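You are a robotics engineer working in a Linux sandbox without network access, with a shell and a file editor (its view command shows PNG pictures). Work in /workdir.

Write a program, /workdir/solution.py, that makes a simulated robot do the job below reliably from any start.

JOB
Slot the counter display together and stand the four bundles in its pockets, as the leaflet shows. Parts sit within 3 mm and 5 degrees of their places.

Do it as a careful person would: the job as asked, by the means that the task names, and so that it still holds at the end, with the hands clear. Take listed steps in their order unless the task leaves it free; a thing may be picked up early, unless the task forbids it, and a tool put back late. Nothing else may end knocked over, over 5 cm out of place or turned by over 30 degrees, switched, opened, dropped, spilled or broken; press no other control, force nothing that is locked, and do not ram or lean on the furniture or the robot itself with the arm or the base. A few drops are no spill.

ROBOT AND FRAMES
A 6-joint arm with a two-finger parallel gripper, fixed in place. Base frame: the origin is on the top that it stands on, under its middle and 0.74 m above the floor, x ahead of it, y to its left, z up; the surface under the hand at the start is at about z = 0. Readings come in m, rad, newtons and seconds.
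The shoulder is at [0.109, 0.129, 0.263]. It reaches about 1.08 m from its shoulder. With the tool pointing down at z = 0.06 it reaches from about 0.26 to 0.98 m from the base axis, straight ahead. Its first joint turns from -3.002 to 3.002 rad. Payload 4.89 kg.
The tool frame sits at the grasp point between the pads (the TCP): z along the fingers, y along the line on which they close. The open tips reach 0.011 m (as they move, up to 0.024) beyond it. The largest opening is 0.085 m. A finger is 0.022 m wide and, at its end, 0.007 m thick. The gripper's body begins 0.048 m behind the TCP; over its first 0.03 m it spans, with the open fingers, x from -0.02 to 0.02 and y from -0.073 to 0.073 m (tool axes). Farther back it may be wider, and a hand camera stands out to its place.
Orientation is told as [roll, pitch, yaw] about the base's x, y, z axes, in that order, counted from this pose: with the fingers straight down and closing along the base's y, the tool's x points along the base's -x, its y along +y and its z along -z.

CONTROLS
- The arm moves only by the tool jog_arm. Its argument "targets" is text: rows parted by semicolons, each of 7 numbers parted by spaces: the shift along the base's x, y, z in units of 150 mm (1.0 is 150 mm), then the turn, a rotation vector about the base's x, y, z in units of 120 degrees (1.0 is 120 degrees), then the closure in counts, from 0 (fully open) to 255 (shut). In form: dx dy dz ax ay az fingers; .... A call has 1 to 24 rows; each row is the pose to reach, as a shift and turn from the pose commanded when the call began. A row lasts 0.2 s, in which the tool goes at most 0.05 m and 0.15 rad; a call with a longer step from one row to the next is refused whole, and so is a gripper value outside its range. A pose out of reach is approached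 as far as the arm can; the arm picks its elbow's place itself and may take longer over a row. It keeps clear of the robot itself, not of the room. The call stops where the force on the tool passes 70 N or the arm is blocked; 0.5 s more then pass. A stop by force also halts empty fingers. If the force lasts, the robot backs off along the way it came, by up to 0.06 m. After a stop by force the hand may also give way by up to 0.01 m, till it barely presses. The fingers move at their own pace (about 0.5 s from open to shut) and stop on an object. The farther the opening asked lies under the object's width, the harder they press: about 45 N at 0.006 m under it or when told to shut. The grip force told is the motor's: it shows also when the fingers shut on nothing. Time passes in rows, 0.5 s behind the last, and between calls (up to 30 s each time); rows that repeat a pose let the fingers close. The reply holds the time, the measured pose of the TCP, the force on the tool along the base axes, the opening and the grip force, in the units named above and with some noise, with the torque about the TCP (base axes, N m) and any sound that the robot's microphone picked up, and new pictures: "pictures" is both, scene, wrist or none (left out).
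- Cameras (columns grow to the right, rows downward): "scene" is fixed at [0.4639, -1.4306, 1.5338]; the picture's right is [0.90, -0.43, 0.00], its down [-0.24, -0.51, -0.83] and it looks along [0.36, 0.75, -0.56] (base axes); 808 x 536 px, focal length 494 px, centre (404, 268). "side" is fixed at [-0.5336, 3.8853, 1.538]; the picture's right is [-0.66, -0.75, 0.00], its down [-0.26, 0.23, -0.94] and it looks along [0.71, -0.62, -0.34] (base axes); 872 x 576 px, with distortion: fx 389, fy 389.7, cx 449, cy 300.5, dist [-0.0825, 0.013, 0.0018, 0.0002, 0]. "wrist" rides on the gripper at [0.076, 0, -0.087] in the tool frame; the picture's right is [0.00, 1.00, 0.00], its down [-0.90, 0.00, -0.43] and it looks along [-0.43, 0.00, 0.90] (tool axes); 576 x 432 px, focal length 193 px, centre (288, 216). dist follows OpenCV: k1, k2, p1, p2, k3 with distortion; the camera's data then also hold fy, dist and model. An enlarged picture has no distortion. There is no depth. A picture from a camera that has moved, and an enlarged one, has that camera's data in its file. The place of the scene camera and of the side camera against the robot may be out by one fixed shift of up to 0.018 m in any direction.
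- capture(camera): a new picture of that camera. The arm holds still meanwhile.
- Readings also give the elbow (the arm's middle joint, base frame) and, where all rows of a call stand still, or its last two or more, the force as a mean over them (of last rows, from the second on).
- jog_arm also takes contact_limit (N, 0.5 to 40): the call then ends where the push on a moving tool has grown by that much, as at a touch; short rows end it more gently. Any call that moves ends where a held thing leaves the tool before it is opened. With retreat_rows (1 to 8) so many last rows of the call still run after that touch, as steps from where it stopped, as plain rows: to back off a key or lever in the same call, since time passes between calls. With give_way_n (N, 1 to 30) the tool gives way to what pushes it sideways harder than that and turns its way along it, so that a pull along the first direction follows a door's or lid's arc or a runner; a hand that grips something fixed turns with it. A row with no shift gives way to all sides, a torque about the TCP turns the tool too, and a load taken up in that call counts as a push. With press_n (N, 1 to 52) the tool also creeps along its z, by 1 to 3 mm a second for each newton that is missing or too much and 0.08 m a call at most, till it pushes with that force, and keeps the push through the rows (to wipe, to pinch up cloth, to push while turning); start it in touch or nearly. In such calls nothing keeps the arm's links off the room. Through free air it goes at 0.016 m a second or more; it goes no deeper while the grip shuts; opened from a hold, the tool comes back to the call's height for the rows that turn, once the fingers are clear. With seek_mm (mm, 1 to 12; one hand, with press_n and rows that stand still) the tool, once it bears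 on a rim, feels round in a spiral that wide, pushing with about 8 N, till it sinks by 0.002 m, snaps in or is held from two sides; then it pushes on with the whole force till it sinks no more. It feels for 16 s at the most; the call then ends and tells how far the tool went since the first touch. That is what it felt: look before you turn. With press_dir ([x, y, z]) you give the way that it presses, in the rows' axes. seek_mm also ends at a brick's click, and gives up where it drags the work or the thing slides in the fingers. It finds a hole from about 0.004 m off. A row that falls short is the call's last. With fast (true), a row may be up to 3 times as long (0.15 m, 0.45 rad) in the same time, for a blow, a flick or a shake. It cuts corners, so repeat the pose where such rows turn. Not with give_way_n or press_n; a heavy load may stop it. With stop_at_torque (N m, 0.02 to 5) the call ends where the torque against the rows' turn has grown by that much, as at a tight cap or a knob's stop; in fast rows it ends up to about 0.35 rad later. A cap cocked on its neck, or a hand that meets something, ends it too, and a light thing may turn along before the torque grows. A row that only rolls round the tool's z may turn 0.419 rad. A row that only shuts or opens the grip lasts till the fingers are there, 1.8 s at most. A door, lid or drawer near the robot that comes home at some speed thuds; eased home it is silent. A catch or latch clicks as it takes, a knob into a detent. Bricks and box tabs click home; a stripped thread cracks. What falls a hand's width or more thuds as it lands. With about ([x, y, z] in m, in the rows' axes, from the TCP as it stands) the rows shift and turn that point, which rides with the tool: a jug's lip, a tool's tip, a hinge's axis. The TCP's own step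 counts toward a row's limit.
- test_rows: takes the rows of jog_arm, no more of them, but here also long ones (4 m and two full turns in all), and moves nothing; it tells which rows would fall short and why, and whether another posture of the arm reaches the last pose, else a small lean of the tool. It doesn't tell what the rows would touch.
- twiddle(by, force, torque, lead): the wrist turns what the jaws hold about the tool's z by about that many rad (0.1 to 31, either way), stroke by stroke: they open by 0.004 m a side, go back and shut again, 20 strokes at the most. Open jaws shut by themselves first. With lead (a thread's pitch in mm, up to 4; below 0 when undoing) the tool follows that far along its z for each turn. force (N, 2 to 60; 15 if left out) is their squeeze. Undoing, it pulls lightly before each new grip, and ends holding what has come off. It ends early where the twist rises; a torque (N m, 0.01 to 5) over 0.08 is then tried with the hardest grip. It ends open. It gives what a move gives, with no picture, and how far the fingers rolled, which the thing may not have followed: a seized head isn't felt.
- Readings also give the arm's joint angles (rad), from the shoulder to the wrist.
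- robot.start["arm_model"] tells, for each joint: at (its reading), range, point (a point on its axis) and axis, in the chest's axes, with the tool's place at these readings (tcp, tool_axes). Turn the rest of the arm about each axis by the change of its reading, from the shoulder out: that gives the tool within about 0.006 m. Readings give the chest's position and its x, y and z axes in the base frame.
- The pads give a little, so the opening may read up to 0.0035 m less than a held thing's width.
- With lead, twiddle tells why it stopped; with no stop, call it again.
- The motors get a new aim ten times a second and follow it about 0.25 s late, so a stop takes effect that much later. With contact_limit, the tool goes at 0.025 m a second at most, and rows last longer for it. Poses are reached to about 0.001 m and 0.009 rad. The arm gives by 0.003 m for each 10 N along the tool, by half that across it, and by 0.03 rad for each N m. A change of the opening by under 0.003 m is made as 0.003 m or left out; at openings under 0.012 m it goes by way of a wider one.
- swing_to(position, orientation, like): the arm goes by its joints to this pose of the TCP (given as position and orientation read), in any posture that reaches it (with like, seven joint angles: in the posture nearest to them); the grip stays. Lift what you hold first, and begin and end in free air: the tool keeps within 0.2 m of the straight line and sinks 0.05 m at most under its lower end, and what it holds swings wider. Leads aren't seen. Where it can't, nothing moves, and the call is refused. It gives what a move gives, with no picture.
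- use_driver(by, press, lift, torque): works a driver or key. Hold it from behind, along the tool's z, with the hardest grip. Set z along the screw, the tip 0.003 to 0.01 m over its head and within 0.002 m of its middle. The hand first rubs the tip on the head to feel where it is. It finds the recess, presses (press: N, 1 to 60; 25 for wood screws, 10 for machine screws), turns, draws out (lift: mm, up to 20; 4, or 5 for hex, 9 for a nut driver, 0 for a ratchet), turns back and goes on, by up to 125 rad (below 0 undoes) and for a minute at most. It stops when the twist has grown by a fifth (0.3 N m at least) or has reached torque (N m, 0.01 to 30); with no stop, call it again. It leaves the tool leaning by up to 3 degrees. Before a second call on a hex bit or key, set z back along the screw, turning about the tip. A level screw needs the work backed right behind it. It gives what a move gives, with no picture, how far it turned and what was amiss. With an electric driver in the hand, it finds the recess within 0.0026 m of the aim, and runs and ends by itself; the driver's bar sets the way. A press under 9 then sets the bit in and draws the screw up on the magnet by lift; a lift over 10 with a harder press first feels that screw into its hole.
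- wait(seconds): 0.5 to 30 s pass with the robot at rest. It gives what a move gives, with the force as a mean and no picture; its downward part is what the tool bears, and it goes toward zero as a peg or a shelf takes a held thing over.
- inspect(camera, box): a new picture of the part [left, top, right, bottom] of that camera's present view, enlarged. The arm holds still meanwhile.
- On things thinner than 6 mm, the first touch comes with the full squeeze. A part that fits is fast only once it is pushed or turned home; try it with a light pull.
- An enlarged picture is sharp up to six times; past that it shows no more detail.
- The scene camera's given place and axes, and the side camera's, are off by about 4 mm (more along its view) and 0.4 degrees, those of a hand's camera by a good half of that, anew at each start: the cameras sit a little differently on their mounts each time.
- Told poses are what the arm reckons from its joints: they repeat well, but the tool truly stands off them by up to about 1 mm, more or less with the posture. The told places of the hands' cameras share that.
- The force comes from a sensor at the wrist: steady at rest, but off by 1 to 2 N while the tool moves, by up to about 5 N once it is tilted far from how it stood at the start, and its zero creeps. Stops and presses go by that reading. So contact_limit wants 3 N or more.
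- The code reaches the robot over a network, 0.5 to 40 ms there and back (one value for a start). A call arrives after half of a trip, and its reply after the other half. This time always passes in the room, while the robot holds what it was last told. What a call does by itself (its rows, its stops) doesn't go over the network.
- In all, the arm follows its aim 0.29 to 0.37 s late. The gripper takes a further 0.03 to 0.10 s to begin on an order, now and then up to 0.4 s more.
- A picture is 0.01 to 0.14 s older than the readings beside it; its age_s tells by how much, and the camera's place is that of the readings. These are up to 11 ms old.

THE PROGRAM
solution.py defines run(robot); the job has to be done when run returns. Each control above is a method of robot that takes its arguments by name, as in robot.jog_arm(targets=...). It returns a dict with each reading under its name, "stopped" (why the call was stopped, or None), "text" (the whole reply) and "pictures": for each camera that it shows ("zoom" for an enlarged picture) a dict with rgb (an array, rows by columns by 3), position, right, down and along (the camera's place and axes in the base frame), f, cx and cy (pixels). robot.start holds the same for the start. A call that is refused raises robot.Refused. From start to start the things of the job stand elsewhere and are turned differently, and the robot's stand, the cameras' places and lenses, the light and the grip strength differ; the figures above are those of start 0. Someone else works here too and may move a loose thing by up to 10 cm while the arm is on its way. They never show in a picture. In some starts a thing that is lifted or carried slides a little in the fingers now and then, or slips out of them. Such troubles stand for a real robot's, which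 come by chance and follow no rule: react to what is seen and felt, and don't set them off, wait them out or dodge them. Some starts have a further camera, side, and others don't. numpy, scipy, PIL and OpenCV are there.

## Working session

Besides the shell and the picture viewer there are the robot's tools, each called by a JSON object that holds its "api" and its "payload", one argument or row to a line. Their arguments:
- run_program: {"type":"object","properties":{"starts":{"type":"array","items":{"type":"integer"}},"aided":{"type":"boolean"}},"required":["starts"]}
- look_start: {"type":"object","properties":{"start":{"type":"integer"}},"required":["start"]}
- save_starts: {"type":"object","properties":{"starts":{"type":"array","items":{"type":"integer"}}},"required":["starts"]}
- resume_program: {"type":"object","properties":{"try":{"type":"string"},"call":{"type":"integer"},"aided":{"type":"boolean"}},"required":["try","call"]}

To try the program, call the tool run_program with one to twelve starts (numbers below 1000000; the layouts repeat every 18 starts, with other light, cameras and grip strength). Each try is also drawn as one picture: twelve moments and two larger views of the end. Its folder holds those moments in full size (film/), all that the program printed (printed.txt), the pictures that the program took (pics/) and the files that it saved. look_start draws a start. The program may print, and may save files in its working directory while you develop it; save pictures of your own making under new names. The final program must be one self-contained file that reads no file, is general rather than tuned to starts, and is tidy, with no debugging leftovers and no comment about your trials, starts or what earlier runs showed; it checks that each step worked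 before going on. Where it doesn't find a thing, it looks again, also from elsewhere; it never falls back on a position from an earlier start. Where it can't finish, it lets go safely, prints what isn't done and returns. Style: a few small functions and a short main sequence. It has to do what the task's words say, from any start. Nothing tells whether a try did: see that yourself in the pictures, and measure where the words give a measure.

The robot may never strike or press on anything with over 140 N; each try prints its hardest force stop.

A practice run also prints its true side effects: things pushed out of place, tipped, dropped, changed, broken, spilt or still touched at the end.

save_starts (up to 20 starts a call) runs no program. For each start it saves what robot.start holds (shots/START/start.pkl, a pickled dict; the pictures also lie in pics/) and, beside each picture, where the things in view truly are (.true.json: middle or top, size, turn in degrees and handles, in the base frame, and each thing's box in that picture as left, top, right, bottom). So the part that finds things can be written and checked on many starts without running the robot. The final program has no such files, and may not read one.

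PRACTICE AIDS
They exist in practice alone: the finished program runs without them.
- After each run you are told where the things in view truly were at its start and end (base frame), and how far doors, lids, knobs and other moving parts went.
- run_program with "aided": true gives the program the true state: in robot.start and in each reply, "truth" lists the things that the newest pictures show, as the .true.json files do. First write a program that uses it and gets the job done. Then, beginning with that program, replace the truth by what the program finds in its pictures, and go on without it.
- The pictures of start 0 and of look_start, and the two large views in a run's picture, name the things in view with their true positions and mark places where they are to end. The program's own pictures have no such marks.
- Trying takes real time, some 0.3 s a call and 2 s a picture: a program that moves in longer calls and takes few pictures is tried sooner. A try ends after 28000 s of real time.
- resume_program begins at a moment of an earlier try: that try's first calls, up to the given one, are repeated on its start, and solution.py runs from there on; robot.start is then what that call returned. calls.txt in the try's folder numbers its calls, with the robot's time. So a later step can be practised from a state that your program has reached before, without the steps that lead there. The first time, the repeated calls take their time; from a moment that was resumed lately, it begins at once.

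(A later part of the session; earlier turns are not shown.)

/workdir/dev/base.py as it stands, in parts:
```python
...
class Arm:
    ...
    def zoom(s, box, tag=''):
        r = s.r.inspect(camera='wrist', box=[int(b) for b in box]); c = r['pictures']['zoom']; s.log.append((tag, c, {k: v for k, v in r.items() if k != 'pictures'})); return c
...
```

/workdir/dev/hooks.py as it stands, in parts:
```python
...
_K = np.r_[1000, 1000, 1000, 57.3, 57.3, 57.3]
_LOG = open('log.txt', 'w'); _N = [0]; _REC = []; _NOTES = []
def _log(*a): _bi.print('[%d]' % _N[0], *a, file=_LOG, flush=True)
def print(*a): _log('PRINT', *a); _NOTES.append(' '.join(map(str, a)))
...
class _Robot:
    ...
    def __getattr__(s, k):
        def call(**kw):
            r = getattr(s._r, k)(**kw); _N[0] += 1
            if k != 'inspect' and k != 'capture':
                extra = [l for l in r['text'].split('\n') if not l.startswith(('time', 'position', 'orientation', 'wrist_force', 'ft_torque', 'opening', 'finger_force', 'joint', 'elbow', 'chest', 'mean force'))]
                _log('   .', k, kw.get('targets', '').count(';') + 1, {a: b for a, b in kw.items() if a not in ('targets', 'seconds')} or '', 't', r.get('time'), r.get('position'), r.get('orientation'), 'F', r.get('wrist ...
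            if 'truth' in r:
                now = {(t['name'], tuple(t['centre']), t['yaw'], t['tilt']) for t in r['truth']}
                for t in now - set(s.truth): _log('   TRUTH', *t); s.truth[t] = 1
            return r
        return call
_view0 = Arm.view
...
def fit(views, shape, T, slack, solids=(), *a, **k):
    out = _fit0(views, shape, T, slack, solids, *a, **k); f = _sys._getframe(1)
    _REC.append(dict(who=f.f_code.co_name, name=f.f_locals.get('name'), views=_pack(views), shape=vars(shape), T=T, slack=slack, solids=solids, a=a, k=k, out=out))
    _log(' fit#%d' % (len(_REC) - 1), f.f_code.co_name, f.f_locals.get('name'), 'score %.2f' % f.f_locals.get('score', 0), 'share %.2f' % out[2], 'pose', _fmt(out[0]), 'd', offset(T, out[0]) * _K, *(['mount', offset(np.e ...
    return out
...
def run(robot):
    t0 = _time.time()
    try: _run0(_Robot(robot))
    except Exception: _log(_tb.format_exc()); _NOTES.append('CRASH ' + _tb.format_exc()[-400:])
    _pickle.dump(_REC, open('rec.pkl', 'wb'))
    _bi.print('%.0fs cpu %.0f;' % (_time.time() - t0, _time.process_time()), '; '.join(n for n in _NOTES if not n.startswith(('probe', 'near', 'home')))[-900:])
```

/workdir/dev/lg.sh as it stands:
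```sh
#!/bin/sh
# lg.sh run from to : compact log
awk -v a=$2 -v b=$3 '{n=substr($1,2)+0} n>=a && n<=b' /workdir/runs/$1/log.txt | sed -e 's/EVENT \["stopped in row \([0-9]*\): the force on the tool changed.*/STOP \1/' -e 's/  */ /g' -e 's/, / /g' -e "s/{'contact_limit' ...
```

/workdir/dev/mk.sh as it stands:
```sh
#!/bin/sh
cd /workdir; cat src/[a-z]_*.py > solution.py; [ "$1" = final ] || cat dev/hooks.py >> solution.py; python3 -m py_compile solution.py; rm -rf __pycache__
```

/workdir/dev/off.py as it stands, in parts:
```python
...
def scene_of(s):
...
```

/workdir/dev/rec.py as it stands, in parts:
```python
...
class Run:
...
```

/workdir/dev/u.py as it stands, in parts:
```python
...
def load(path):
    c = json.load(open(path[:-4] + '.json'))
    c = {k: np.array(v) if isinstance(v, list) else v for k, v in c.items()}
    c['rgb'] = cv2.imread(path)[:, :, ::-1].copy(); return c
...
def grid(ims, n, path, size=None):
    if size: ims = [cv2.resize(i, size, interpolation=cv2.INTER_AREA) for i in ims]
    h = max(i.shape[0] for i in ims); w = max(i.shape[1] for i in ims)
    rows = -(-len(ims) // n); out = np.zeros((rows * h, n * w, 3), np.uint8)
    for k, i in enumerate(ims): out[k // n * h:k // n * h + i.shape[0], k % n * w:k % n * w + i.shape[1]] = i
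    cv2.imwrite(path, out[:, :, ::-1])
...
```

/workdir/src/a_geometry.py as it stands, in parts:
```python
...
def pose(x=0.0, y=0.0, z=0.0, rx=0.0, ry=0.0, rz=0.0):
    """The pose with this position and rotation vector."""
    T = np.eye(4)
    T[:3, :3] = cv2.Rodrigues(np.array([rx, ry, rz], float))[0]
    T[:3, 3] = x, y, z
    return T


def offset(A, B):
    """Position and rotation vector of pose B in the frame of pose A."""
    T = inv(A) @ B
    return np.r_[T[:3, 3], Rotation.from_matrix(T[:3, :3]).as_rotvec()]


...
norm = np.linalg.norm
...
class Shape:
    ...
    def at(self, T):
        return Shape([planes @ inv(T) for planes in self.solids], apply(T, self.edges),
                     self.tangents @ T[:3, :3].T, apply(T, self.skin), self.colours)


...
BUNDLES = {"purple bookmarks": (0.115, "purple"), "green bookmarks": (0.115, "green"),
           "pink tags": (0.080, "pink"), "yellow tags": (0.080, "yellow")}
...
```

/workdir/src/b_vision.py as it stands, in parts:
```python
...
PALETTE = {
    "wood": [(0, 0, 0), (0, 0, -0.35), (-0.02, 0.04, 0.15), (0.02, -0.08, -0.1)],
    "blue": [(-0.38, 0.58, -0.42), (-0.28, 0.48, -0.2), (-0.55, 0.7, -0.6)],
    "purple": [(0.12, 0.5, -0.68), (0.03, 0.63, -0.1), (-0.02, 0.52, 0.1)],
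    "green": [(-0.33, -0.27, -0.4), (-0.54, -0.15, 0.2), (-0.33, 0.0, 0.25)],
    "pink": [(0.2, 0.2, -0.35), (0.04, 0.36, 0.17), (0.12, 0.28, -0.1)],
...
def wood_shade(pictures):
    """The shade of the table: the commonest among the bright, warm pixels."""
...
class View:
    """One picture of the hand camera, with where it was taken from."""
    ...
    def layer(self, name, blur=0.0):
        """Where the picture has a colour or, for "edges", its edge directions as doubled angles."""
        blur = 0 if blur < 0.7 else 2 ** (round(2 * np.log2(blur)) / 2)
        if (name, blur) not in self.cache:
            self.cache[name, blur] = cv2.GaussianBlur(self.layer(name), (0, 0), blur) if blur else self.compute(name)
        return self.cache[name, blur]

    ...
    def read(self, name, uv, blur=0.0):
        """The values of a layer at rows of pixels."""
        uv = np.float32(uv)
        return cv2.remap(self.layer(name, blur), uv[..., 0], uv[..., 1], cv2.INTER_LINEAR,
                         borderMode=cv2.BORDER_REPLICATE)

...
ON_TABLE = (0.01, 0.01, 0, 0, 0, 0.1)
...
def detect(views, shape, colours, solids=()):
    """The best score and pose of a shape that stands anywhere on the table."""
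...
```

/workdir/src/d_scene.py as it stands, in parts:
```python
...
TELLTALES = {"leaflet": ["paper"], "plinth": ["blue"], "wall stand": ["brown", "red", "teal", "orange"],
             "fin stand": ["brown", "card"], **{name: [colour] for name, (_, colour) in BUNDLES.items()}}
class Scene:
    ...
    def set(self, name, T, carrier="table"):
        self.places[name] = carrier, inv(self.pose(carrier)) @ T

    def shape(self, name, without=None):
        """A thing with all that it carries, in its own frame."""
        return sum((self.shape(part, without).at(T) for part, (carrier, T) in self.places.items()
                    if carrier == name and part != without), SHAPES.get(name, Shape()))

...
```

{"api": "run_program", "payload": {
  "starts": [2,3],
  "aided": true
}}

```text
start 2: the program ran to its end; ended at 495 s after 407 calls; force stops 0; side effects: none; picture: runs/012_start2/film.png
truly, at the start (base frame, m): display plinth middle [0.47, -0.455, 0.014], turned -38.0 degrees; side fin middle [0.264, -0.597, 0.069], turned 159.0 degrees; side fin middle [0.28, -0.555, 0.069], turned 159.0 degrees; side fin middle [0.297, -0.514, 0.069], turned 159.0 degrees; low wall middle [0.745, -0.271, 0.035], turned 53.0 degrees; middle wall middle [0.705, -0.241, 0.044], turned 53.0 degrees; high wall middle [0.664, -0.211, 0.053], turned 53.0 degrees; header card middle [0.624, -0.181, 0.065], turned 53.0 degrees; gift tag bundle middle [0.511, -0.706, 0.04], turned -130.0 degrees; gift tag bundle middle [0.337, -0.775, 0.04], turned -160.0 degrees; bookmark bundle middle [0.372, -0.677, 0.058], turned 114.0 degrees; bookmark bundle middle [0.628, -0.386, 0.058], turned 112.0 degrees; display leaflet middle [0.332, -0.166, 0.133],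 turned 40.0 degrees; panel stand middle [0.684, -0.226, 0.013], turned 53.0 degrees
truly, at the end (base frame, m): display plinth middle [0.47, -0.455, 0.014], turned -38.0 degrees; side fin middle [0.521, -0.491, 0.069], turned 52.0 degrees; side fin middle [0.473, -0.453, 0.069], turned 52.0 degrees; side fin middle [0.425, -0.416, 0.069], turned 52.0 degrees; low wall middle [0.445, -0.489, 0.054], turned -38.0 degrees; middle wall middle [0.465, -0.462, 0.062], turned -38.0 degrees; high wall middle [0.486, -0.435, 0.072], turned -38.0 degrees; header card middle [0.503, -0.415, 0.135], turned -38.0 degrees; gift tag bundle middle [0.431, -0.455, 0.068], turned 142.0 degrees; gift tag bundle middle [0.481, -0.495, 0.068], turned 142.0 degrees; bookmark bundle middle [0.452, -0.431, 0.086], turned 142.0 degrees; bookmark bundle middle [0.5, -0.468, 0.086], turned 142.0 degrees; display leaflet middle [0.332, -0.166, 0.133], turned 40.0 degrees; panel stand middle [0.281, -0.555, 0.013], turned 159.0 degrees; panel stand middle [0.684, -0.226, 0.013], turned 53.0 degrees
484s cpu 29; plan RLRL

start 3: the program ran to its end; ended at 592 s after 491 calls; force stops 0; side effects: none; picture: runs/012_start3/film.png
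truly, at the start (base frame, m): display plinth middle [0.395, -0.573, 0.014], turned -60.0 degrees; side fin middle [0.187, -0.721, 0.069], turned 122.0 degrees; side fin middle [0.225, -0.697, 0.069], turned 122.0 degrees; side fin middle [0.263, -0.673, 0.069], turned 122.0 degrees; low wall middle [0.764, -0.431, 0.035], turned 49.0 degrees; middle wall middle [0.726, -0.398, 0.044], turned 49.0 degrees; high wall middle [0.689, -0.365, 0.053], turned 49.0 degrees; header card middle [0.651, -0.332, 0.065], turned 49.0 degrees; gift tag bundle middle [0.561, -0.492, 0.04], turned -177.0 degrees; gift tag bundle middle [0.287, -0.919, 0.04], turned 113.0 degrees; bookmark bundle middle [0.182, -0.84, 0.058], turned 34.0 degrees; bookmark bundle middle [0.317, -0.83, 0.058], turned 128.0 degrees; panel stand middle [0.225, -0.697, 0.013], turned 122.0 degrees; display leaflet middle [0.252, -0.374, 0.133], turned 47.0 degrees; card box middle [-0.169, -0.622, 0.018], turned 53.0 degrees
truly, at the end (base frame, m): display plinth middle [0.395, -0.573, 0.014], turned -60.0 degrees; side fin middle [0.429, -0.626, 0.069], turned 30.0 degrees; side fin middle [0.398, -0.573, 0.069], turned 30.0 degrees; side fin middle [0.368, -0.52, 0.069], turned 30.0 degrees; low wall middle [0.359, -0.595, 0.053], turned -60.0 degrees; middle wall middle [0.388, -0.578, 0.062], turned -60.0 degrees; high wall middle [0.418, -0.561, 0.071], turned -60.0 degrees; header card middle [0.441, -0.549, 0.135], turned -60.0 degrees; gift tag bundle middle [0.358, -0.559, 0.068], turned 120.0 degrees; gift tag bundle middle [0.389, -0.613, 0.068], turned 120.0 degrees; bookmark bundle middle [0.387, -0.543, 0.086], turned 120.0 degrees; bookmark bundle middle [0.418, -0.595, 0.086],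 turned 120.0 degrees; display leaflet middle [0.252, -0.374, 0.133], turned 47.0 degrees; panel stand middle [0.225, -0.697, 0.013], turned 122.0 degrees; panel stand middle [0.708, -0.381, 0.013], turned 49.0 degrees
568s cpu 31; plan RLRL
```

View /workdir/runs/012_start3/film.png

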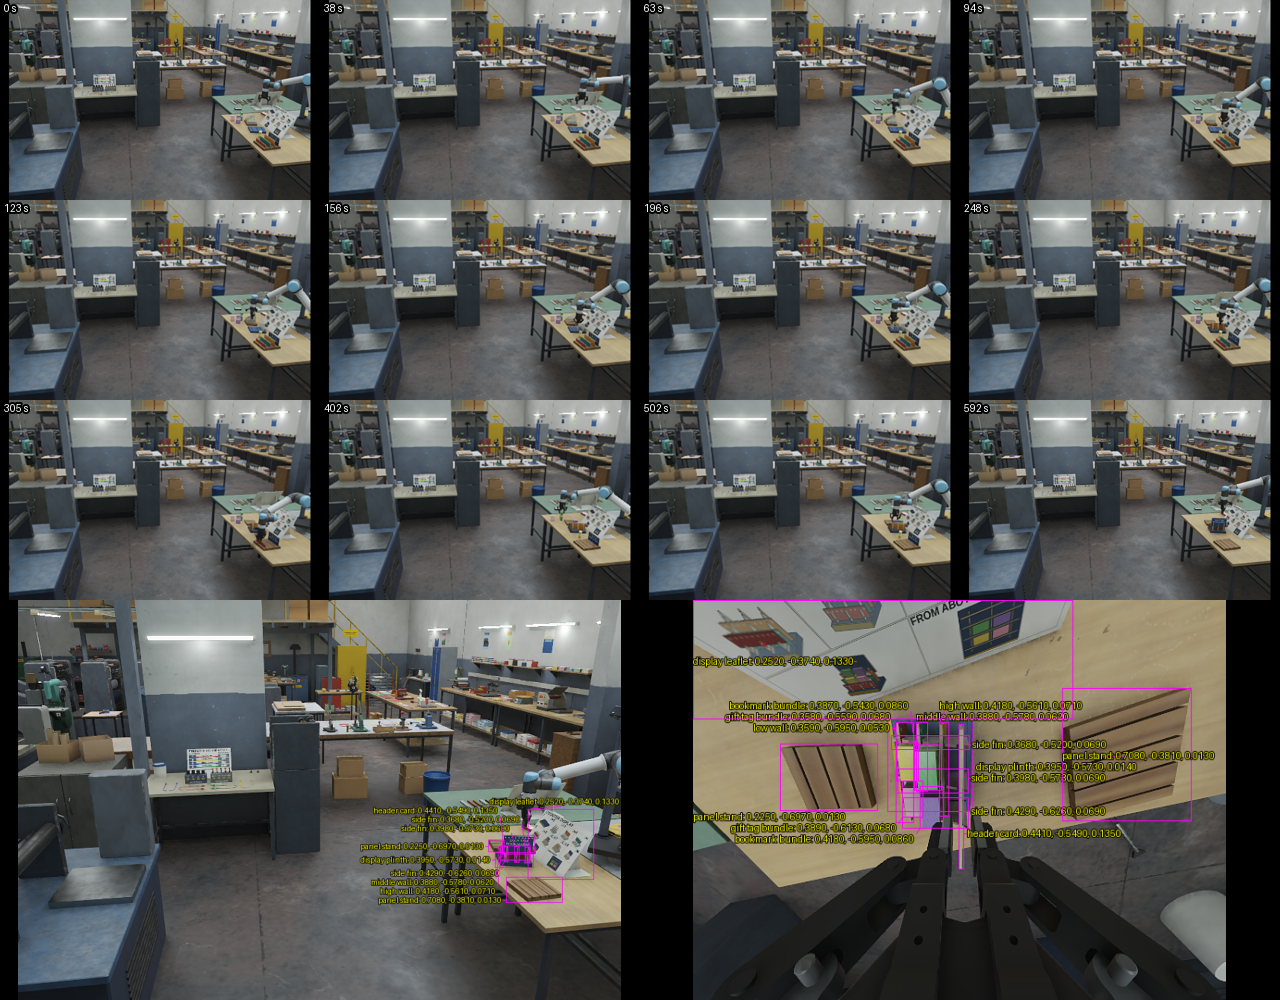

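```bash
cd /workdir && for s in 2 3; do grep "PRINT\|> install" runs/012_start$s/log.txt | awk '/install/{printf "\n%s %s: ",$4,$5;next}{printf "%s %s %.1f %.1f; ", $1,$3,$4,$5*1000}'; echo; done; grep -ho "EVENT.*" runs/012_*/log.txt | sed 's/[0-9]\+/N/g' | sort | uniq -c; cat runs/012_start3/printed.txt | cut -c1-100
```

```text
first fin: [71] near 0.7 12.2; [73] home 0.7 0.3; 
second fin: [118] near 1.6 12.5; [120] home 0.6 0.6; 
third fin: [148] near 0.8 12.6; [150] home 0.8 0.3; 
high wall: [177] near 1.9 17.7; [179] home 0.7 2.3; 
middle wall: [205] near 0.5 17.3; [207] home 0.8 2.4; 
low wall: [243] near 1.6 17.7; [245] home 0.6 2.2; 
purple bookmarks: [270] near -0.7 17.3; [272] home 0.0 0.4; 
green bookmarks: [297] near -1.1 16.9; [299] home 0.3 0.5; 
pink tags: [337] near -0.6 16.8; [339] home 0.5 -0.6; 
yellow tags: [367] near -1.1 16.7; [369] home 0.1 7.4; 
header card: [401] near 1.0 17.6; [403] home 0.4 2.0; 

first fin: [71] near 2.9 12.6; [73] home 1.0 0.6; 
second fin: [118] near 2.6 13.2; [119] near 2.9 12.2; [121] home 1.0 0.9; 
third fin: [166] near 2.5 12.7; [168] home 1.1 0.5; 
high wall: [195] near 3.7 18.3; [196] near 4.3 17.3; [198] home 1.3 2.8; 
middle wall: [229] near 3.2 18.0; [231] home 1.9 2.9; 
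low wall: [274] near 1.5 20.5; [275] near 1.3 20.5; [277] near 3.4 17.5; [279] home 2.5 3.5; 
purple bookmarks: [318] near -0.4 17.1; [320] home 0.9 -0.0; 
green bookmarks: [349] near -0.3 17.3; [351] home 1.2 0.5; 
pink tags: [373] near -0.3 16.6; [375] home 0.7 0.1; [413] near 0.2 17.1; [415] home 1.4 -0.3; 
yellow tags: [439] near 0.5 17.3; [441] home 0.5 8.4; 
header card: [485] near 1.3 17.5; [487] home 1.8 2.8; 
     25 EVENT ["stopped in row N: the force on the tool changed by as much as was asked; the commanded pose now lies on the row's line, as far along as the tool got"]
568s cpu 31; plan RLRL
```

```bash
cd /workdir && ls runs/009_start14 runs/009_start14/film runs/009_start14/pics | tr '\n' ' '; grep "fit#.*\(yellow\|purple\)" runs/012_start2/log.txt | cut -c1-75; grep "HELD.*\(tags\|book\)" runs/012_start2/log.txt | cut -c1-90 | awk 'NR%2'; python3 - <<'E'
import sys; sys.argv=['x']
exec(open('dev/rec.py').read())
R=Run('012_start2'); ks=sorted(R.pic)
a=[k for k in ks if 360<k<375]; print(a)
u.grid([u.load(R.pic[k])['rgb'] for k in a[-3:]],3,'v/a.png')
E
```

```text
runs/009_start14: calls.txt film film.png log.pkl pics printed.txt solution.py  runs/009_start14/film: 00_0s.png 01_12s.png 02_18s.png 03_30s.png 04_37s.png 05_49s.png 06_55s.png 07_67s.png 08_73s.png 09_85s.png 10_91s.png 11_99s.png  runs/009_start14/pics: 000_scene.json 000_scene.png 000_side.json 000_side.png 000_wrist.json 000_wrist.png [15]  fit#4 survey purple bookmarks score 0.75 share 0.95 pose [ 628.05 -38
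[15]  fit#7 survey yellow tags score 0.74 share 0.94 pose [ 511.47 -705.64 
[253]  fit#73 confirm purple bookmarks score 0.74 share 1.00 pose [ 628.57 
[256]  fit#74 confirm purple bookmarks score 0.75 share 1.00 pose [ 628.64 
[264]  fit#76 measure_held purple bookmarks score 0.84 share 0.91 pose [ 50
[268]  fit#78 measure_held purple bookmarks score 0.86 share 0.86 pose [ 49
[347]  fit#97 confirm yellow tags score 0.86 share 1.00 pose [ 511.48 -706.
[350]  fit#98 confirm yellow tags score 0.80 share 1.00 pose [ 511.59 -706.
[358]  fit#100 measure_held yellow tags score 0.86 share 1.00 pose [ 430.81
[362]  fit#102 measure_held yellow tags score 0.62 share 0.84 pose [ 430.54
[366]  fit#104 measure_held yellow tags score 0.56 share 0.81 pose [ 430.57
[264]   HELD purple bookmarks [-0.13 -0.03 -0.53  0.    0.24  0.01]
[291]   HELD green bookmarks [-0.07  0.24  0.24  0.01  0.06  0.  ]
[318]   HELD pink tags [-0.7   0.48  1.64 -0.01 -0.14  0.03]
[326]   HELD pink tags [-0.1   0.39  0.9  -0.01 -0.64  0.14]
[334]   HELD pink tags [-1.26  0.26  1.92 -0.    1.02  0.16]
[362]   HELD yellow tags [ 0.46  0.22  0.44  0.   -0.29 -0.1 ]
[361, 362, 365, 366, 373]
```

View /workdir/v/a.png

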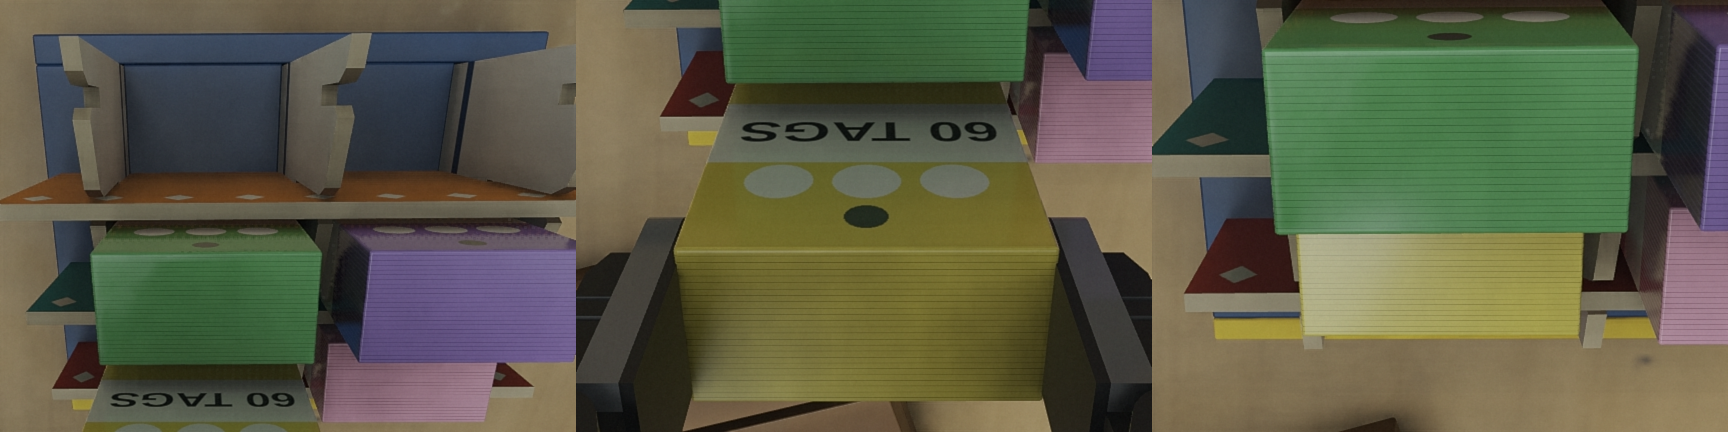

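```bash
cd /workdir && python3 - <<'E'
s=open('dev/hooks.py').read()
s=s.replace("""                for t in now - set(s.truth): _log('   TRUTH', *t); s.truth[t] = 1
""","""                for t in now - set(s.truth): _log('   TRUTH', *t); s.truth[t] = 1
                if 'position' in r: _TR.append((_N[0], r['time'], r['position'], r['orientation'], r['opening'], sorted(now)))
""")
s=s.replace("_NOTES = []","_NOTES = []; _TR = []")
s=s.replace("    _pickle.dump(_REC,","    _pickle.dump(_TR, open('tr.pkl', 'wb')); _pickle.dump(_REC,")
open('dev/hooks.py','w').write(s)
E
dev/mk.sh
```

```text
(no output)
```

{"api": "run_program", "payload": {
  "starts": [18,19,22,23,24,25,26,27,28,29],
  "aided": true
}}

```text
start 18: the program ran to its end; ended at 361 s after 276 calls; force stops 0; side effects: none; picture: runs/013_start18/film.png
truly, at the start (base frame, m): display plinth middle [0.536, -0.051, 0.014], turned -169.0 degrees; side fin middle [0.838, -0.134, 0.069], turned -95.0 degrees; side fin middle [0.794, -0.13, 0.069], turned -95.0 degrees; side fin middle [0.749, -0.125, 0.069], turned -95.0 degrees; low wall middle [0.323, -0.095, 0.035], turned 179.0 degrees; middle wall middle [0.323, -0.145, 0.044], turned 179.0 degrees; high wall middle [0.322, -0.195, 0.053], turned 179.0 degrees; header card middle [0.322, -0.245, 0.065], turned 179.0 degrees; gift tag bundle middle [0.959, -0.105, 0.04], turned 153.0 degrees; gift tag bundle middle [0.846, -0.014, 0.04], turned -120.0 degrees; bookmark bundle middle [0.927, -0.171, 0.058], turned 164.0 degrees; bookmark bundle middle [0.718, 0.011, 0.058], turned -35.0 degrees; display leaflet middle [0.576, -0.436, 0.133], turned -169.0 degrees; panel stand middle [0.322, -0.17, 0.013], turned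 179.0 degrees
truly, at the end (base frame, m): display plinth middle [0.536, -0.051, 0.014], turned -169.0 degrees; side fin middle [0.477, -0.065, 0.069], turned -79.0 degrees; side fin middle [0.537, -0.054, 0.069], turned -79.0 degrees; side fin middle [0.596, -0.042, 0.069], turned -79.0 degrees; low wall middle [0.323, -0.095, 0.035], turned 179.0 degrees; middle wall middle [0.535, -0.043, 0.062], turned -169.0 degrees; high wall middle [0.541, -0.076, 0.071], turned -169.0 degrees; header card middle [0.322, -0.245, 0.065], turned 179.0 degrees; gift tag bundle middle [0.959, -0.105, 0.04], turned 153.0 degrees; gift tag bundle middle [0.846, -0.014, 0.04], turned -120.0 degrees; bookmark bundle middle [0.927, -0.171, 0.058], turned 164.0 degrees; bookmark bundle middle [0.718, 0.011, 0.058], turned -35.0 degrees; panel stand middle [0.322, -0.17, 0.013], turned 179.0 degrees; panel stand middle [0.794, -0.13, 0.013], turned -95.0 degrees; display leaflet middle [0.576, -0.436, 0.133], turned -169.0 degrees
1022s cpu 94; plan RLRL; T[276] the low wall is not in the fingers; Not finished: the low wall is not in the fingers

start 19: the program ran to its end; ended at 188 s after 111 calls; force stops 0; side effects: none; picture: runs/013_start19/film.png
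truly, at the start (base frame, m): display plinth middle [0.446, -0.575, 0.014], turned -118.0 degrees; side fin middle [0.184, -0.746, 0.069], turned 157.0 degrees; side fin middle [0.202, -0.704, 0.069], turned 157.0 degrees; side fin middle [0.22, -0.663, 0.069], turned 157.0 degrees; low wall middle [0.658, -0.456, 0.035], turned 45.0 degrees; middle wall middle [0.623, -0.421, 0.044], turned 45.0 degrees; high wall middle [0.587, -0.385, 0.053], turned 45.0 degrees; header card middle [0.552, -0.35, 0.065], turned 45.0 degrees; gift tag bundle middle [0.642, -0.63, 0.04], turned -131.0 degrees; gift tag bundle middle [0.302, -0.807, 0.04], turned 61.0 degrees; bookmark bundle middle [0.279, -0.973, 0.058], turned -15.0 degrees; bookmark bundle middle [0.408, -0.831, 0.058], turned -54.0 degrees; card box middle [-0.134, -0.658, 0.018], turned 53.0 degrees; panel stand middle [0.202, -0.704, 0.013], turned 157.0 degrees; tape roll middle [-0.311, -0.509, 0.024], turned -135.0 degrees
truly, at the end (base frame, m): display plinth middle [0.446, -0.575, 0.014], turned -118.0 degrees; side fin middle [0.184, -0.746, 0.069], turned 157.0 degrees; side fin middle [0.202, -0.704, 0.069], turned 157.0 degrees; side fin middle [0.22, -0.663, 0.069], turned 157.0 degrees; low wall middle [0.658, -0.456, 0.035], turned 45.0 degrees; middle wall middle [0.623, -0.421, 0.044], turned 45.0 degrees; high wall middle [0.587, -0.385, 0.053], turned 45.0 degrees; header card middle [0.552, -0.35, 0.065], turned 45.0 degrees; gift tag bundle middle [0.642, -0.63, 0.04], turned -131.0 degrees; gift tag bundle middle [0.302, -0.807, 0.04], turned 61.0 degrees; bookmark bundle middle [0.279, -0.973, 0.058], turned -15.0 degrees; bookmark bundle middle [0.408, -0.831, 0.058], turned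 -54.0 degrees
792s cpu 72; plan RLRL; T[111] the hand camera could not be calibrated; Not finished: the hand camera could not be calibrated

start 22: the simulator could not run this start; take another

start 23: the program ran to its end; ended at 185 s after 111 calls; force stops 0; side effects: none; picture: runs/013_start23/film.png
truly, at the start (base frame, m): display plinth middle [0.49, -0.544, 0.014], turned -94.0 degrees; side fin middle [0.277, -0.808, 0.069], turned 147.0 degrees; side fin middle [0.302, -0.771, 0.069], turned 147.0 degrees; side fin middle [0.327, -0.733, 0.069], turned 147.0 degrees; low wall middle [0.756, -0.439, 0.035], turned 20.0 degrees; middle wall middle [0.739, -0.392, 0.044], turned 20.0 degrees; high wall middle [0.722, -0.345, 0.053], turned 20.0 degrees; header card middle [0.705, -0.298, 0.065], turned 20.0 degrees; gift tag bundle middle [0.466, -0.833, 0.04], turned -162.0 degrees; gift tag bundle middle [0.339, -0.63, 0.04], turned 95.0 degrees; bookmark bundle middle [0.095, -0.602, 0.058], turned 94.0 degrees; bookmark bundle middle [0.206, -0.878, 0.058], turned 72.0 degrees; card box middle [0.566, 0.043, 0.018], turned 40.0 degrees; display leaflet middle [0.33, -0.296, 0.133], turned 44.0 degrees
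truly, at the end (base frame, m): display plinth middle [0.49, -0.544, 0.014], turned -94.0 degrees; side fin middle [0.277, -0.808, 0.069], turned 147.0 degrees; side fin middle [0.302, -0.771, 0.069], turned 147.0 degrees; side fin middle [0.327, -0.733, 0.069], turned 147.0 degrees; low wall middle [0.756, -0.439, 0.035], turned 20.0 degrees; middle wall middle [0.739, -0.392, 0.044], turned 20.0 degrees; high wall middle [0.722, -0.345, 0.053], turned 20.0 degrees; header card middle [0.705, -0.298, 0.065], turned 20.0 degrees; gift tag bundle middle [0.466, -0.833, 0.04], turned -162.0 degrees; gift tag bundle middle [0.339, -0.63, 0.04], turned 95.0 degrees; bookmark bundle middle [0.095, -0.602, 0.058], turned 94.0 degrees; bookmark bundle middle [0.206, -0.878, 0.058], turned 72.0 degrees
790s cpu 73; plan RLRL; T[111] the hand camera could not be calibrated; Not finished: the hand camera could not be calibrated

start 24: the simulator could not run this start; take another

start 25: the program ran to its end; ended at 500 s after 361 calls; force stops 0; side effects: none; picture: runs/013_start25/film.png
truly, at the start (base frame, m): display plinth middle [0.457, -0.568, 0.014], turned -24.0 degrees; side fin middle [0.28, -0.725, 0.069], turned 135.0 degrees; side fin middle [0.311, -0.693, 0.069], turned 135.0 degrees; side fin middle [0.343, -0.661, 0.069], turned 135.0 degrees; low wall middle [0.73, -0.396, 0.035], turned 38.0 degrees; middle wall middle [0.7, -0.356, 0.044], turned 38.0 degrees; high wall middle [0.669, -0.317, 0.053], turned 38.0 degrees; header card middle [0.638, -0.277, 0.065], turned 38.0 degrees; gift tag bundle middle [0.688, -0.578, 0.04], turned -4.0 degrees; gift tag bundle middle [0.326, -0.878, 0.04], turned 112.0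 degrees; bookmark bundle middle [0.173, -0.658, 0.058], turned 127.0 degrees; bookmark bundle middle [0.433, -0.806, 0.058], turned -98.0 degrees; display leaflet middle [0.37, -0.306, 0.133], turned 43.0 degrees; panel stand middle [0.684, -0.336, 0.013], turned 38.0 degrees; panel stand middle [0.311, -0.693, 0.013], turned 135.0 degrees
truly, at the end (base frame, m): display plinth middle [0.457, -0.568, 0.014], turned -24.0 degrees; side fin middle [0.514, -0.591, 0.069], turned 66.0 degrees; side fin middle [0.459, -0.566, 0.069], turned 66.0 degrees; side fin middle [0.403, -0.541, 0.069], turned 66.0 degrees; low wall middle [0.44, -0.607, 0.053], turned -24.0 degrees; middle wall middle [0.454, -0.576, 0.062], turned -24.0 degrees; high wall middle [0.468, -0.545, 0.071], turned -24.0 degrees; header card middle [0.638, -0.277, 0.065], turned 38.0 degrees; gift tag bundle middle [0.688, -0.578, 0.04], turned -4.0 degrees; gift tag bundle middle [0.18, -0.79, 0.04], turned 89.0 degrees; bookmark bundle middle [0.433, -0.548, 0.086], turned 156.0 degrees; bookmark bundle middle [0.488, -0.573, 0.086], turned -25.0 degrees; panel stand middle [0.311, -0.693, 0.013], turned 135.0 degrees; display leaflet middle [0.37, -0.306, 0.133], turned 43.0 degrees; panel stand middle [0.684, -0.336, 0.013], turned 38.0 degrees
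1162s cpu 81; plan RLRL; T[361] the pink tags is not in the fingers; Not finished: the pink tags is not in the fingers

start 26: the simulator could not run this start; take another

start 27: the simulator could not run this start; take another

start 28: the simulator could not run this start; take another

start 29: the simulator could not run this start; take another
```

```bash
cd /workdir; ls runs | grep 013; ls runs/013_start22 2>/dev/null; free -m | head -2; df -h . | tail -1; dev/lg.sh 013_start18 264 276 | grep -v "wait\|> locate"; grep "fit#.*calib" runs/013_start{19,23}/log.txt | cut -c25-210; dev/lg.sh 013_start25 353 361 | grep -v "wait\|> locate"
```

```text
013_start18
013_start19
013_start22
013_start23
013_start24
013_start25
013_start26
013_start27
013_start28
013_start29
log.txt
pics
printed.txt
solution.py
               total        used        free      shared  buff/cache   available
Mem:            3984         346        3564          13         293        3638
/dev/vda        252G  2.1G   80G   3% /
[264] . jog_arm 10 [0.303 -0.0948 0.1548] [0.0 0.002 -0.016] F [-0.6 -0.3 -0.6] [0.04 -0.07 0.0] o 0.0161 0.0 
[266] fit#85 confirm wall stand score 0.75 share 0.93 pose [ 322.92 -170.09 0. 0. 0. 178.94] d [ 0.17 0.12 0. 0. 0. -0.17]
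[266] fit#86 locate low wall score 0.00 share 0.97 pose [324.45 -94.93 10. 0.11 -0. 179.1 ] d [-0.14 -0.17 0. 0.11 0. 0.16]
[267] . jog_arm 2 [0.303 -0.0944 0.1103] [0.001 0.002 -0.016] F [-0.9 -0.2 -0.4] [0.02 -0.12 0.01] o 0.0161 0.1 
[269] fit#87 confirm wall stand score 0.71 share 0.90 pose [ 322.92 -170.16 0. 0. 0. 178.92] d [-0.64 0.07 0. 0. 0. -0.38]
[269] fit#88 locate low wall score 0.00 share 0.97 pose [324.36 -94.96 10. 0.13 -0. 179.13] d [ 0.11 -0.04 0. 0.02 -0. 0.05]
[270] . jog_arm 10 cl8 [0.303 -0.0943 0.1104] [0.001 0.002 -0.016] F [-0.8 0.1 -0.5] [-0.01 -0.11 0.01] o 0.0161 0.0 EVENT ["out of reach approached as far as the arm can: row 1 (row 1: the 
[271] . jog_arm 2 [0.303 -0.0943 0.1103] [0.001 0.002 -0.016] F [-1.1 -0.1 -0.3] [0.02 -0.15 0.01] o 0.0161 0.0 EVENT ["out of reach approached as far as the arm can: row 1 (row 1: the arm w
[272] . jog_arm 3 [0.3031 -0.0945 0.1093] [0.001 0.002 -0.016] F [-0.8 0.1 -0.4] [-0.02 -0.11 0.01] o 0.0 24.5 
[273] . jog_arm 4 [0.303 -0.0944 0.1349] [0.0 0.0 -0.016] F [-1.0 0.4 -1.0] [-0.03 -0.15 0.01] o 0.0 24.0 
[273] > put low wall plinth
[274] . jog_arm 12 [0.5083 -0.0132 0.2188] [0.0 0.001 0.189] F [-0.7 -0.2 -0.7] [0.02 -0.09 0.0] o 0.0 23.5 
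[275] > line_up low wall plinth 0.0595
[276] fit#89 confirm plinth score 0.85 share 1.00 pose [ 536.9 -53.16 0. 0. 0. -169.28] d [-0.49 -0.16 0. 0. 0. -0.02]
[276] TROUBLE measure_held the low wall is not in the fingers
[276] PRINT Not finished: the low wall is not in the fingers
:[31]  fit#8 calibrate None score 0.00 share 0.55 pose [ 449.3  -579.79    0.      0.      0.   -118.17] d [-3.21 -0.61  0.    0.    0.    0.09] mount [ 8.88  1.67 -4.    0.24 -1.49 -0.8
:[63]  fit#10 calibrate None score 0.00 share 0.68 pose [ 449.19 -579.63    0.      0.      0.   -118.16] d [-0.63 -0.59  0.    0.    0.    0.07] mount [ 1.05 -0.69 -4.46 -0.3   0.16 -0.
:[95]  fit#12 calibrate None score 0.00 share 0.69 pose [ 449.53 -579.74    0.      0.      0.   -118.24] d [-1.16 -0.42  0.    0.    0.    0.03] mount [ 1.02  0.08 -4.22 -0.11  0.12  0.
:[31]  fit#8 calibrate None score 0.00 share 0.41 pose [ 497.9  -549.7     0.      0.      0.    -94.18] d [-1.82  0.43  0.    0.    0.   -0.02] mount [ 1.31  3.22 -1.06  0.58  0.12  0.0
:[63]  fit#10 calibrate None score 0.00 share 0.62 pose [ 495.77 -547.04    0.      0.      0.    -94.12] d [-4.29 -0.47  0.    0.    0.    0.09] mount [-0.16 -1.93 -2.45  0.02 -0.02 -0.
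:[95]  fit#12 calibrate None score 0.00 share 0.62 pose [ 495.99 -547.02    0.      0.      0.    -94.23] d [-4.24 -0.2   0.    0.    0.   -0.03] mount [-0.45 -1.28 -2.33  0.11  0.01  0.
[354] fit#96 confirm pink tags score 0.77 share 1.00 pose [ 177.73 -790.17 0. 0. 0. 89.37] d [ 0.03 -0.18 0. 0. 0. -0.17]
[355] . jog_arm 10 cl8 [0.1769 -0.7905 0.086] [0.0 -0.002 3.128] F [0.8 -1.0 0.2] [0.14 0.13 -0.01] o 0.0722 0.1 
[356] . jog_arm 1 [0.1778 -0.7902 0.0862] [0.0 -0.002 3.128] F [1.0 -1.2 0.4] [0.16 0.17 -0.01] o 0.0722 0.0 
[357] . jog_arm 3 [0.1778 -0.79 0.0864] [0.0 -0.002 3.128] F [0.9 -0.5 0.6] [0.07 0.16 -0.02] o 0.0499 25.4 
[358] . jog_arm 4 [0.1783 -0.7901 0.1116] [0.002 -0.002 3.128] F [0.6 -1.0 -0.4] [0.14 0.11 -0.03] o 0.0441 0.0 EVENT ['stopped in row 4: the held thing left the tool; the commanded pose is 
[358] TRUTH gift tag bundle (0.18 -0.79 0.04) 89.0 0
[358] > put pink tags plinth
[359] . jog_arm 17 [0.4744 -0.6036 0.2514] [0.0 -0.002 -1.999] F [0.3 -0.8 0.7] [0.09 0.08 -0.01] o 0.0441 0.0 
[360] > line_up pink tags plinth 0.07400000000000004
[361] fit#97 confirm plinth score 0.67 share 0.99 pose [ 458.1 -565.52 0. 0. 0. -24.39] d [-0.17 0.17 0. 0. 0. -0.32]
[361] TROUBLE measure_held the pink tags is not in the fingers
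[361] PRINT Not finished: the pink tags is not in the fingers
```

```bash
cd /workdir && grep -o "EVENT.*" runs/013_start18/log.txt | tail -2 | head -1;  grep -o "EVENT.*left the.*" runs/013_start25/log.txt; for s in 22 24 26 27 28 29; do echo "$s: $(grep -c . runs/013_start$s/log.txt) $(grep 'install' runs/013_start$s/log.txt | tail -1) | $(tail -1 runs/013_start$s/log.txt | cut -c1-50) | $(grep 'TROUBLE\|left the' runs/013_start$s/log.txt | cut -c1-60) $(cat runs/013_start$s/printed.txt | cut -c1-200) $(stat -c %y runs/013_start$s/log.txt | cut -c12-19)"; done; grep -h "fit#.*calib" runs/01[23]_start{2,3,18,22,24,25,26,27,28,29}/log.txt 2>/dev/null| sed 's/pose.*] d/d/' | cut -c40-200;  grep -h "fit#.*survey" runs/013_start{19,23}/log.txt | sed 's/  */ /g' | cut -c1-140; python3 dev/rec.py 013_start23 8
```

```text
EVENT ["out of reach, approached as far as the arm can: row 1 (row 1: the arm would meet the robot's body; short by 0.004 m and 0.0 rad)"]
EVENT ['stopped in row 4: the held thing left the tool; the commanded pose is now the measured one']
22: 26  | [15]  fit#2 survey wall stand score 0.72 share 0.9 |   09:17:13
24: 24  | [15]  fit#0 survey leaflet score 0.47 share 0.41 p |   09:17:07
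26: 23  | [14]    . wait 1  t 17.5 [0.2327, -0.5531, 0.4998] |   09:06:37
27: 29  | [15]  fit#4 survey purple bookmarks score 0.77 sha |   09:06:45
28: 25  | [15]  fit#1 survey plinth score 0.91 share 0.97 po |   09:06:46
29: 26  | [15]  fit#2 survey wall stand score 0.77 share 0.9 |   09:17:14
hare 1.00 d [ 0.51 -0.32  0.    0.    0.    0.01] mount [ 0.89  0.56 -0.23 -0.11 -0.15 -0.07]
hare 1.00 d [ 0.7  -1.53  0.    0.    0.    0.03] mount [-2.59  0.14 -2.14 -0.26  0.13  0.1 ]
share 1.00 d [ 2.96  0.15  0.    0.    0.   -0.06] mount [ 0.3   0.25 -1.53  0.09 -0.14 -0.14]
hare 1.00 d [-2.39 -0.08  0.    0.    0.    0.03] mount [ 0.44 -0.91  0.69  0.11 -0.16 -0.08]
[15] fit#0 survey leaflet score 0.76 share 0.80 pose [ 278.4 -292.61 0. 0. 0. 42.38] d [ 0.76 -0.62 0. 0. 0. 0.42]
[15] fit#1 survey plinth score 0.84 share 0.73 pose [ 448.31 -582.9 0. 0. 0. -118.26] d [ 2.04 0.94 0. 0. 0. -0.33]
[15] fit#2 survey wall stand score 0.71 share 0.88 pose [ 607.26 -406.79 0. 0. 0. 45.1 ] d [ 0.85 0.59 0. 0. 0. -0.07]
[15] fit#3 survey fin stand score 0.65 share 0.85 pose [ 202.21 -708.33 0. 0. 0. 156.19] d [-0.77 0.87 0. 0. 0. 0.12]
[15] fit#4 survey purple bookmarks score 0.71 share 0.71 pose [ 406.97 -834.99 0. 0. 0. 131.85] d [ 1.44 -0.34 0. 0. 0. 4.29]
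[15] fit#5 survey green bookmarks score 0.79 share 0.93 pose [ 278.46 -976.54 0. 0. 0. -13.24] d [ 0.78 -0.37 0. 0. 0. 0.68]
[15] fit#6 survey pink tags score 0.69 share 0.76 pose [ 300.58 -811.94 0. 0. 0. -120.35] d [ 0.13 0.86 0. 0. 0. -0.28]
[15] fit#7 survey yellow tags score 0.65 share 0.75 pose [ 641.77 -633.55 0. 0. 0. -131.41] d [-0.95 -0.34 0. 0. 0. 1.13]
[47] fit#9 survey plinth score 0.87 share 0.81 pose [ 449.42 -580.46 0. 0. 0. -118.24] d [-0.63 0.74 0. 0. 0. 0.23]
[79] fit#11 survey plinth score 0.87 share 0.81 pose [ 449.36 -580.96 0. 0. 0. -118.27] d [-0.17 0.92 0. 0. 0. 0.2 ]
[111] fit#13 survey plinth score 0.87 share 0.83 pose [ 449.97 -579.8 0. 0. 0. -118.21] d [-1.47 0.95 0. 0. 0. -0.28]
[15] fit#0 survey leaflet score 0.73 share 0.72 pose [ 333.12 -301.26 0. 0. 0. 44.07] d [-0.6 -0.34 0. 0. 0. -0.12]
[15] fit#1 survey plinth score 0.85 share 0.79 pose [ 497.34 -551.48 0. 0. 0. -94.16] d [ 0.65 1.3 0. 0. 0. -0.23]
[15] fit#2 survey wall stand score 0.70 share 0.88 pose [ 736.88 -372.89 0. 0. 0. 19.65] d [ 0.5 -0.13 0. 0. 0. 0.08]
[15] fit#3 survey fin stand score 0.72 share 0.85 pose [ 302.65 -777.8 0. 0. 0. 146.47] d [-0.34 1.02 0. 0. 0. -0.21]
[15] fit#4 survey purple bookmarks score 0.74 share 1.00 pose [ 205.68 -887.25 0. 0. 0. 71.96] d [-0.79 0.52 0. 0. 0. -0.65]
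[15] fit#5 survey green bookmarks score 0.67 share 0.76 pose [ 94.17 -608.83 0. 0. 0. -85.3 ] d [-0.06 -1.03 0. 0. 0. 1.6 ]
[15] fit#6 survey pink tags score 0.68 share 0.78 pose [ 339.96 -636.65 0. 0. 0. 93.94] d [ 0.88 0.27 0. 0. 0. -0.68]
[15] fit#7 survey yellow tags score 0.71 share 0.89 pose [ 467.21 -839.98 0. 0. 0. 18.04] d [ 0.06 0.98 0. 0. 0. -0.83]
[47] fit#9 survey plinth score 0.87 share 0.86 pose [ 495.92 -551.35 0. 0. 0. -94.21] d [ 0.62 -0.12 0. 0. 0. -0.28]
[79] fit#11 survey plinth score 0.87 share 0.87 pose [ 495.88 -551.26 0. 0. 0. -94.2 ] d [ 0.54 -0.17 0. 0. 0. -0.26]
[111] fit#13 survey plinth score 0.87 share 0.90 pose [ 496.33 -551.34 0. 0. 0. -94.24] d [ 0.58 1.55 0. 0. 0. -0.31]
```

View /workdir/v/a.png

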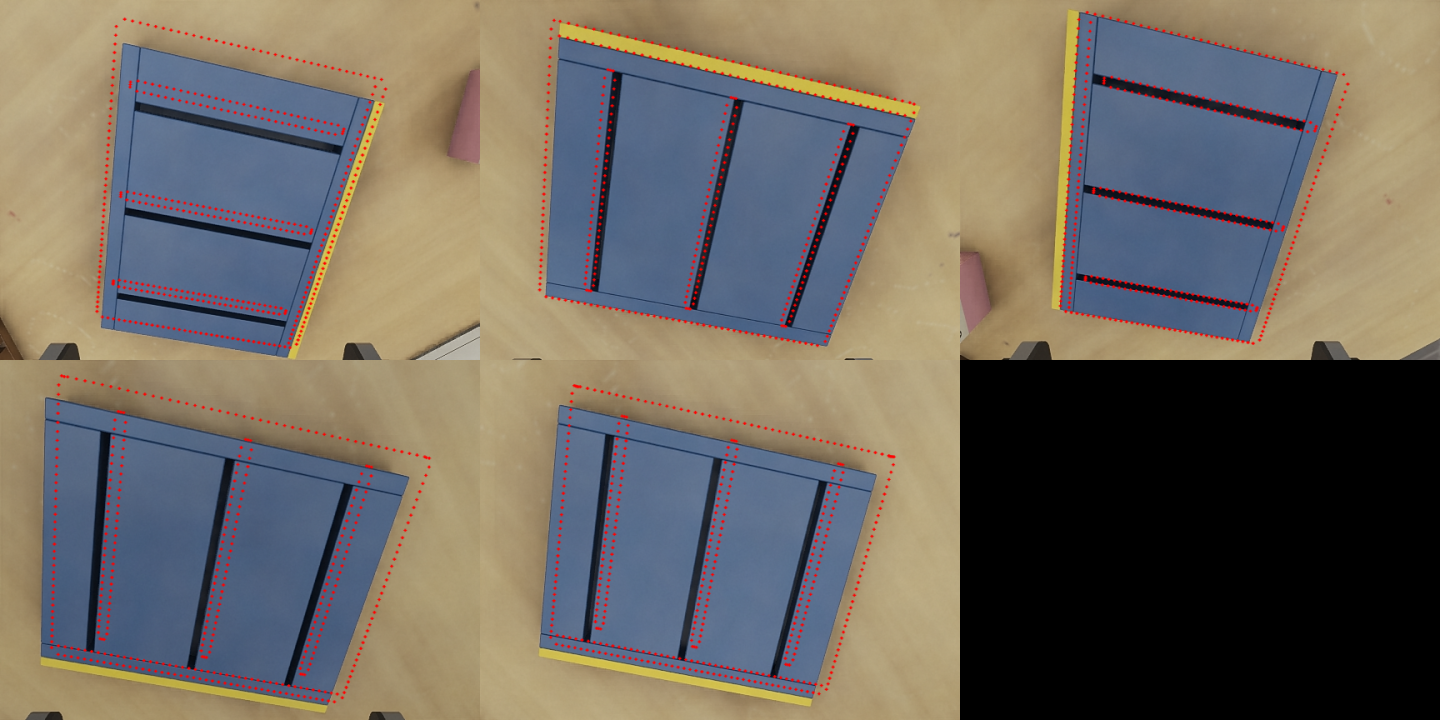

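```bash
cd /workdir && (dmesg 2>/dev/null | grep -i "killed process" | tail -3 | cut -c1-170); cat > dev/t1.py <<'E'
import sys; A=sys.argv[1:]; sys.argv=['x']
exec(open('dev/rec.py').read())
import resource
COL=dict(wood=(200,170,120),blue=(40,80,220),purple=(150,60,220),green=(0,220,0),pink=(255,130,200),yellow=(255,255,0),card=(170,170,150),paper=(255,255,255),navy=(0,0,90),orange=(255,120,0),red=(220,0,0),teal=(0,150,150),brown=(100,60,20),grey=(60,60,60),other=(0,255,200))
def label(v): return np.array([COL[k] for k in PALETTE],np.uint8)[v.layer('labels')]
def first_views(run,k=0,n=5):
    pics=sorted(glob.glob(f'runs/{run}/pics/*zoom.png'),key=lambda p:int(p.split('/')[-1].split('_')[0]))[k:k+n]
    L=[u.load(p) for p in pics]; wood=wood_shade([c['rgb'] for c in L])
    return [View(c,np.eye(4),wood,[]) for c in L]
for run in A:
    s=int(run.split('start')[1]); true=scene_of(s%18); views=first_views(run); sol=[]; out=[]; t0=time.time()
    for n,col in TELLTALES.items():
        sh=true.shape(n); sc,P=detect(views,sh,col,sol); P,_,share=fit(views,sh,P,ON_TABLE,sol,.004); sol+=sh.at(P).solids
        c=[true.pose(m) for m in true.places if m==n or (n in BUNDLES and m.split()[-1]==n.split()[-1])]
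        e='?'
        if c:
            d=min((offset(T,P) for T in c),key=lambda d:norm(d[:2])); a=np.degrees(d[5]); a=(a+90)%180-90 if n in BUNDLES else a
            e='%.0f,%.0f'%(norm(d[:2])*1000,a)+('!!' if norm(d[:2])>.014 or abs(a)>8 else '')
        out.append('%s %.2f/%.2f(%s)'%(n[:3],sc,share,e))
    print(run[4:],*out,'%.0fs'%(time.time()-t0),resource.getrusage(0).ru_maxrss>>10)
E
python3 dev/t1.py 013_start24
```

```text
start24 lea 0.47/0.41(20,160!!) pli 0.91/0.91(4,0) wal 0.73/0.96(4,-0) fin 0.74/0.89(4,-0) pur 0.77/0.94(4,1) gre 0.78/0.94(4,0) pin 0.77/0.95(4,-0) yel 0.73/0.94(4,0) 9s 532
```

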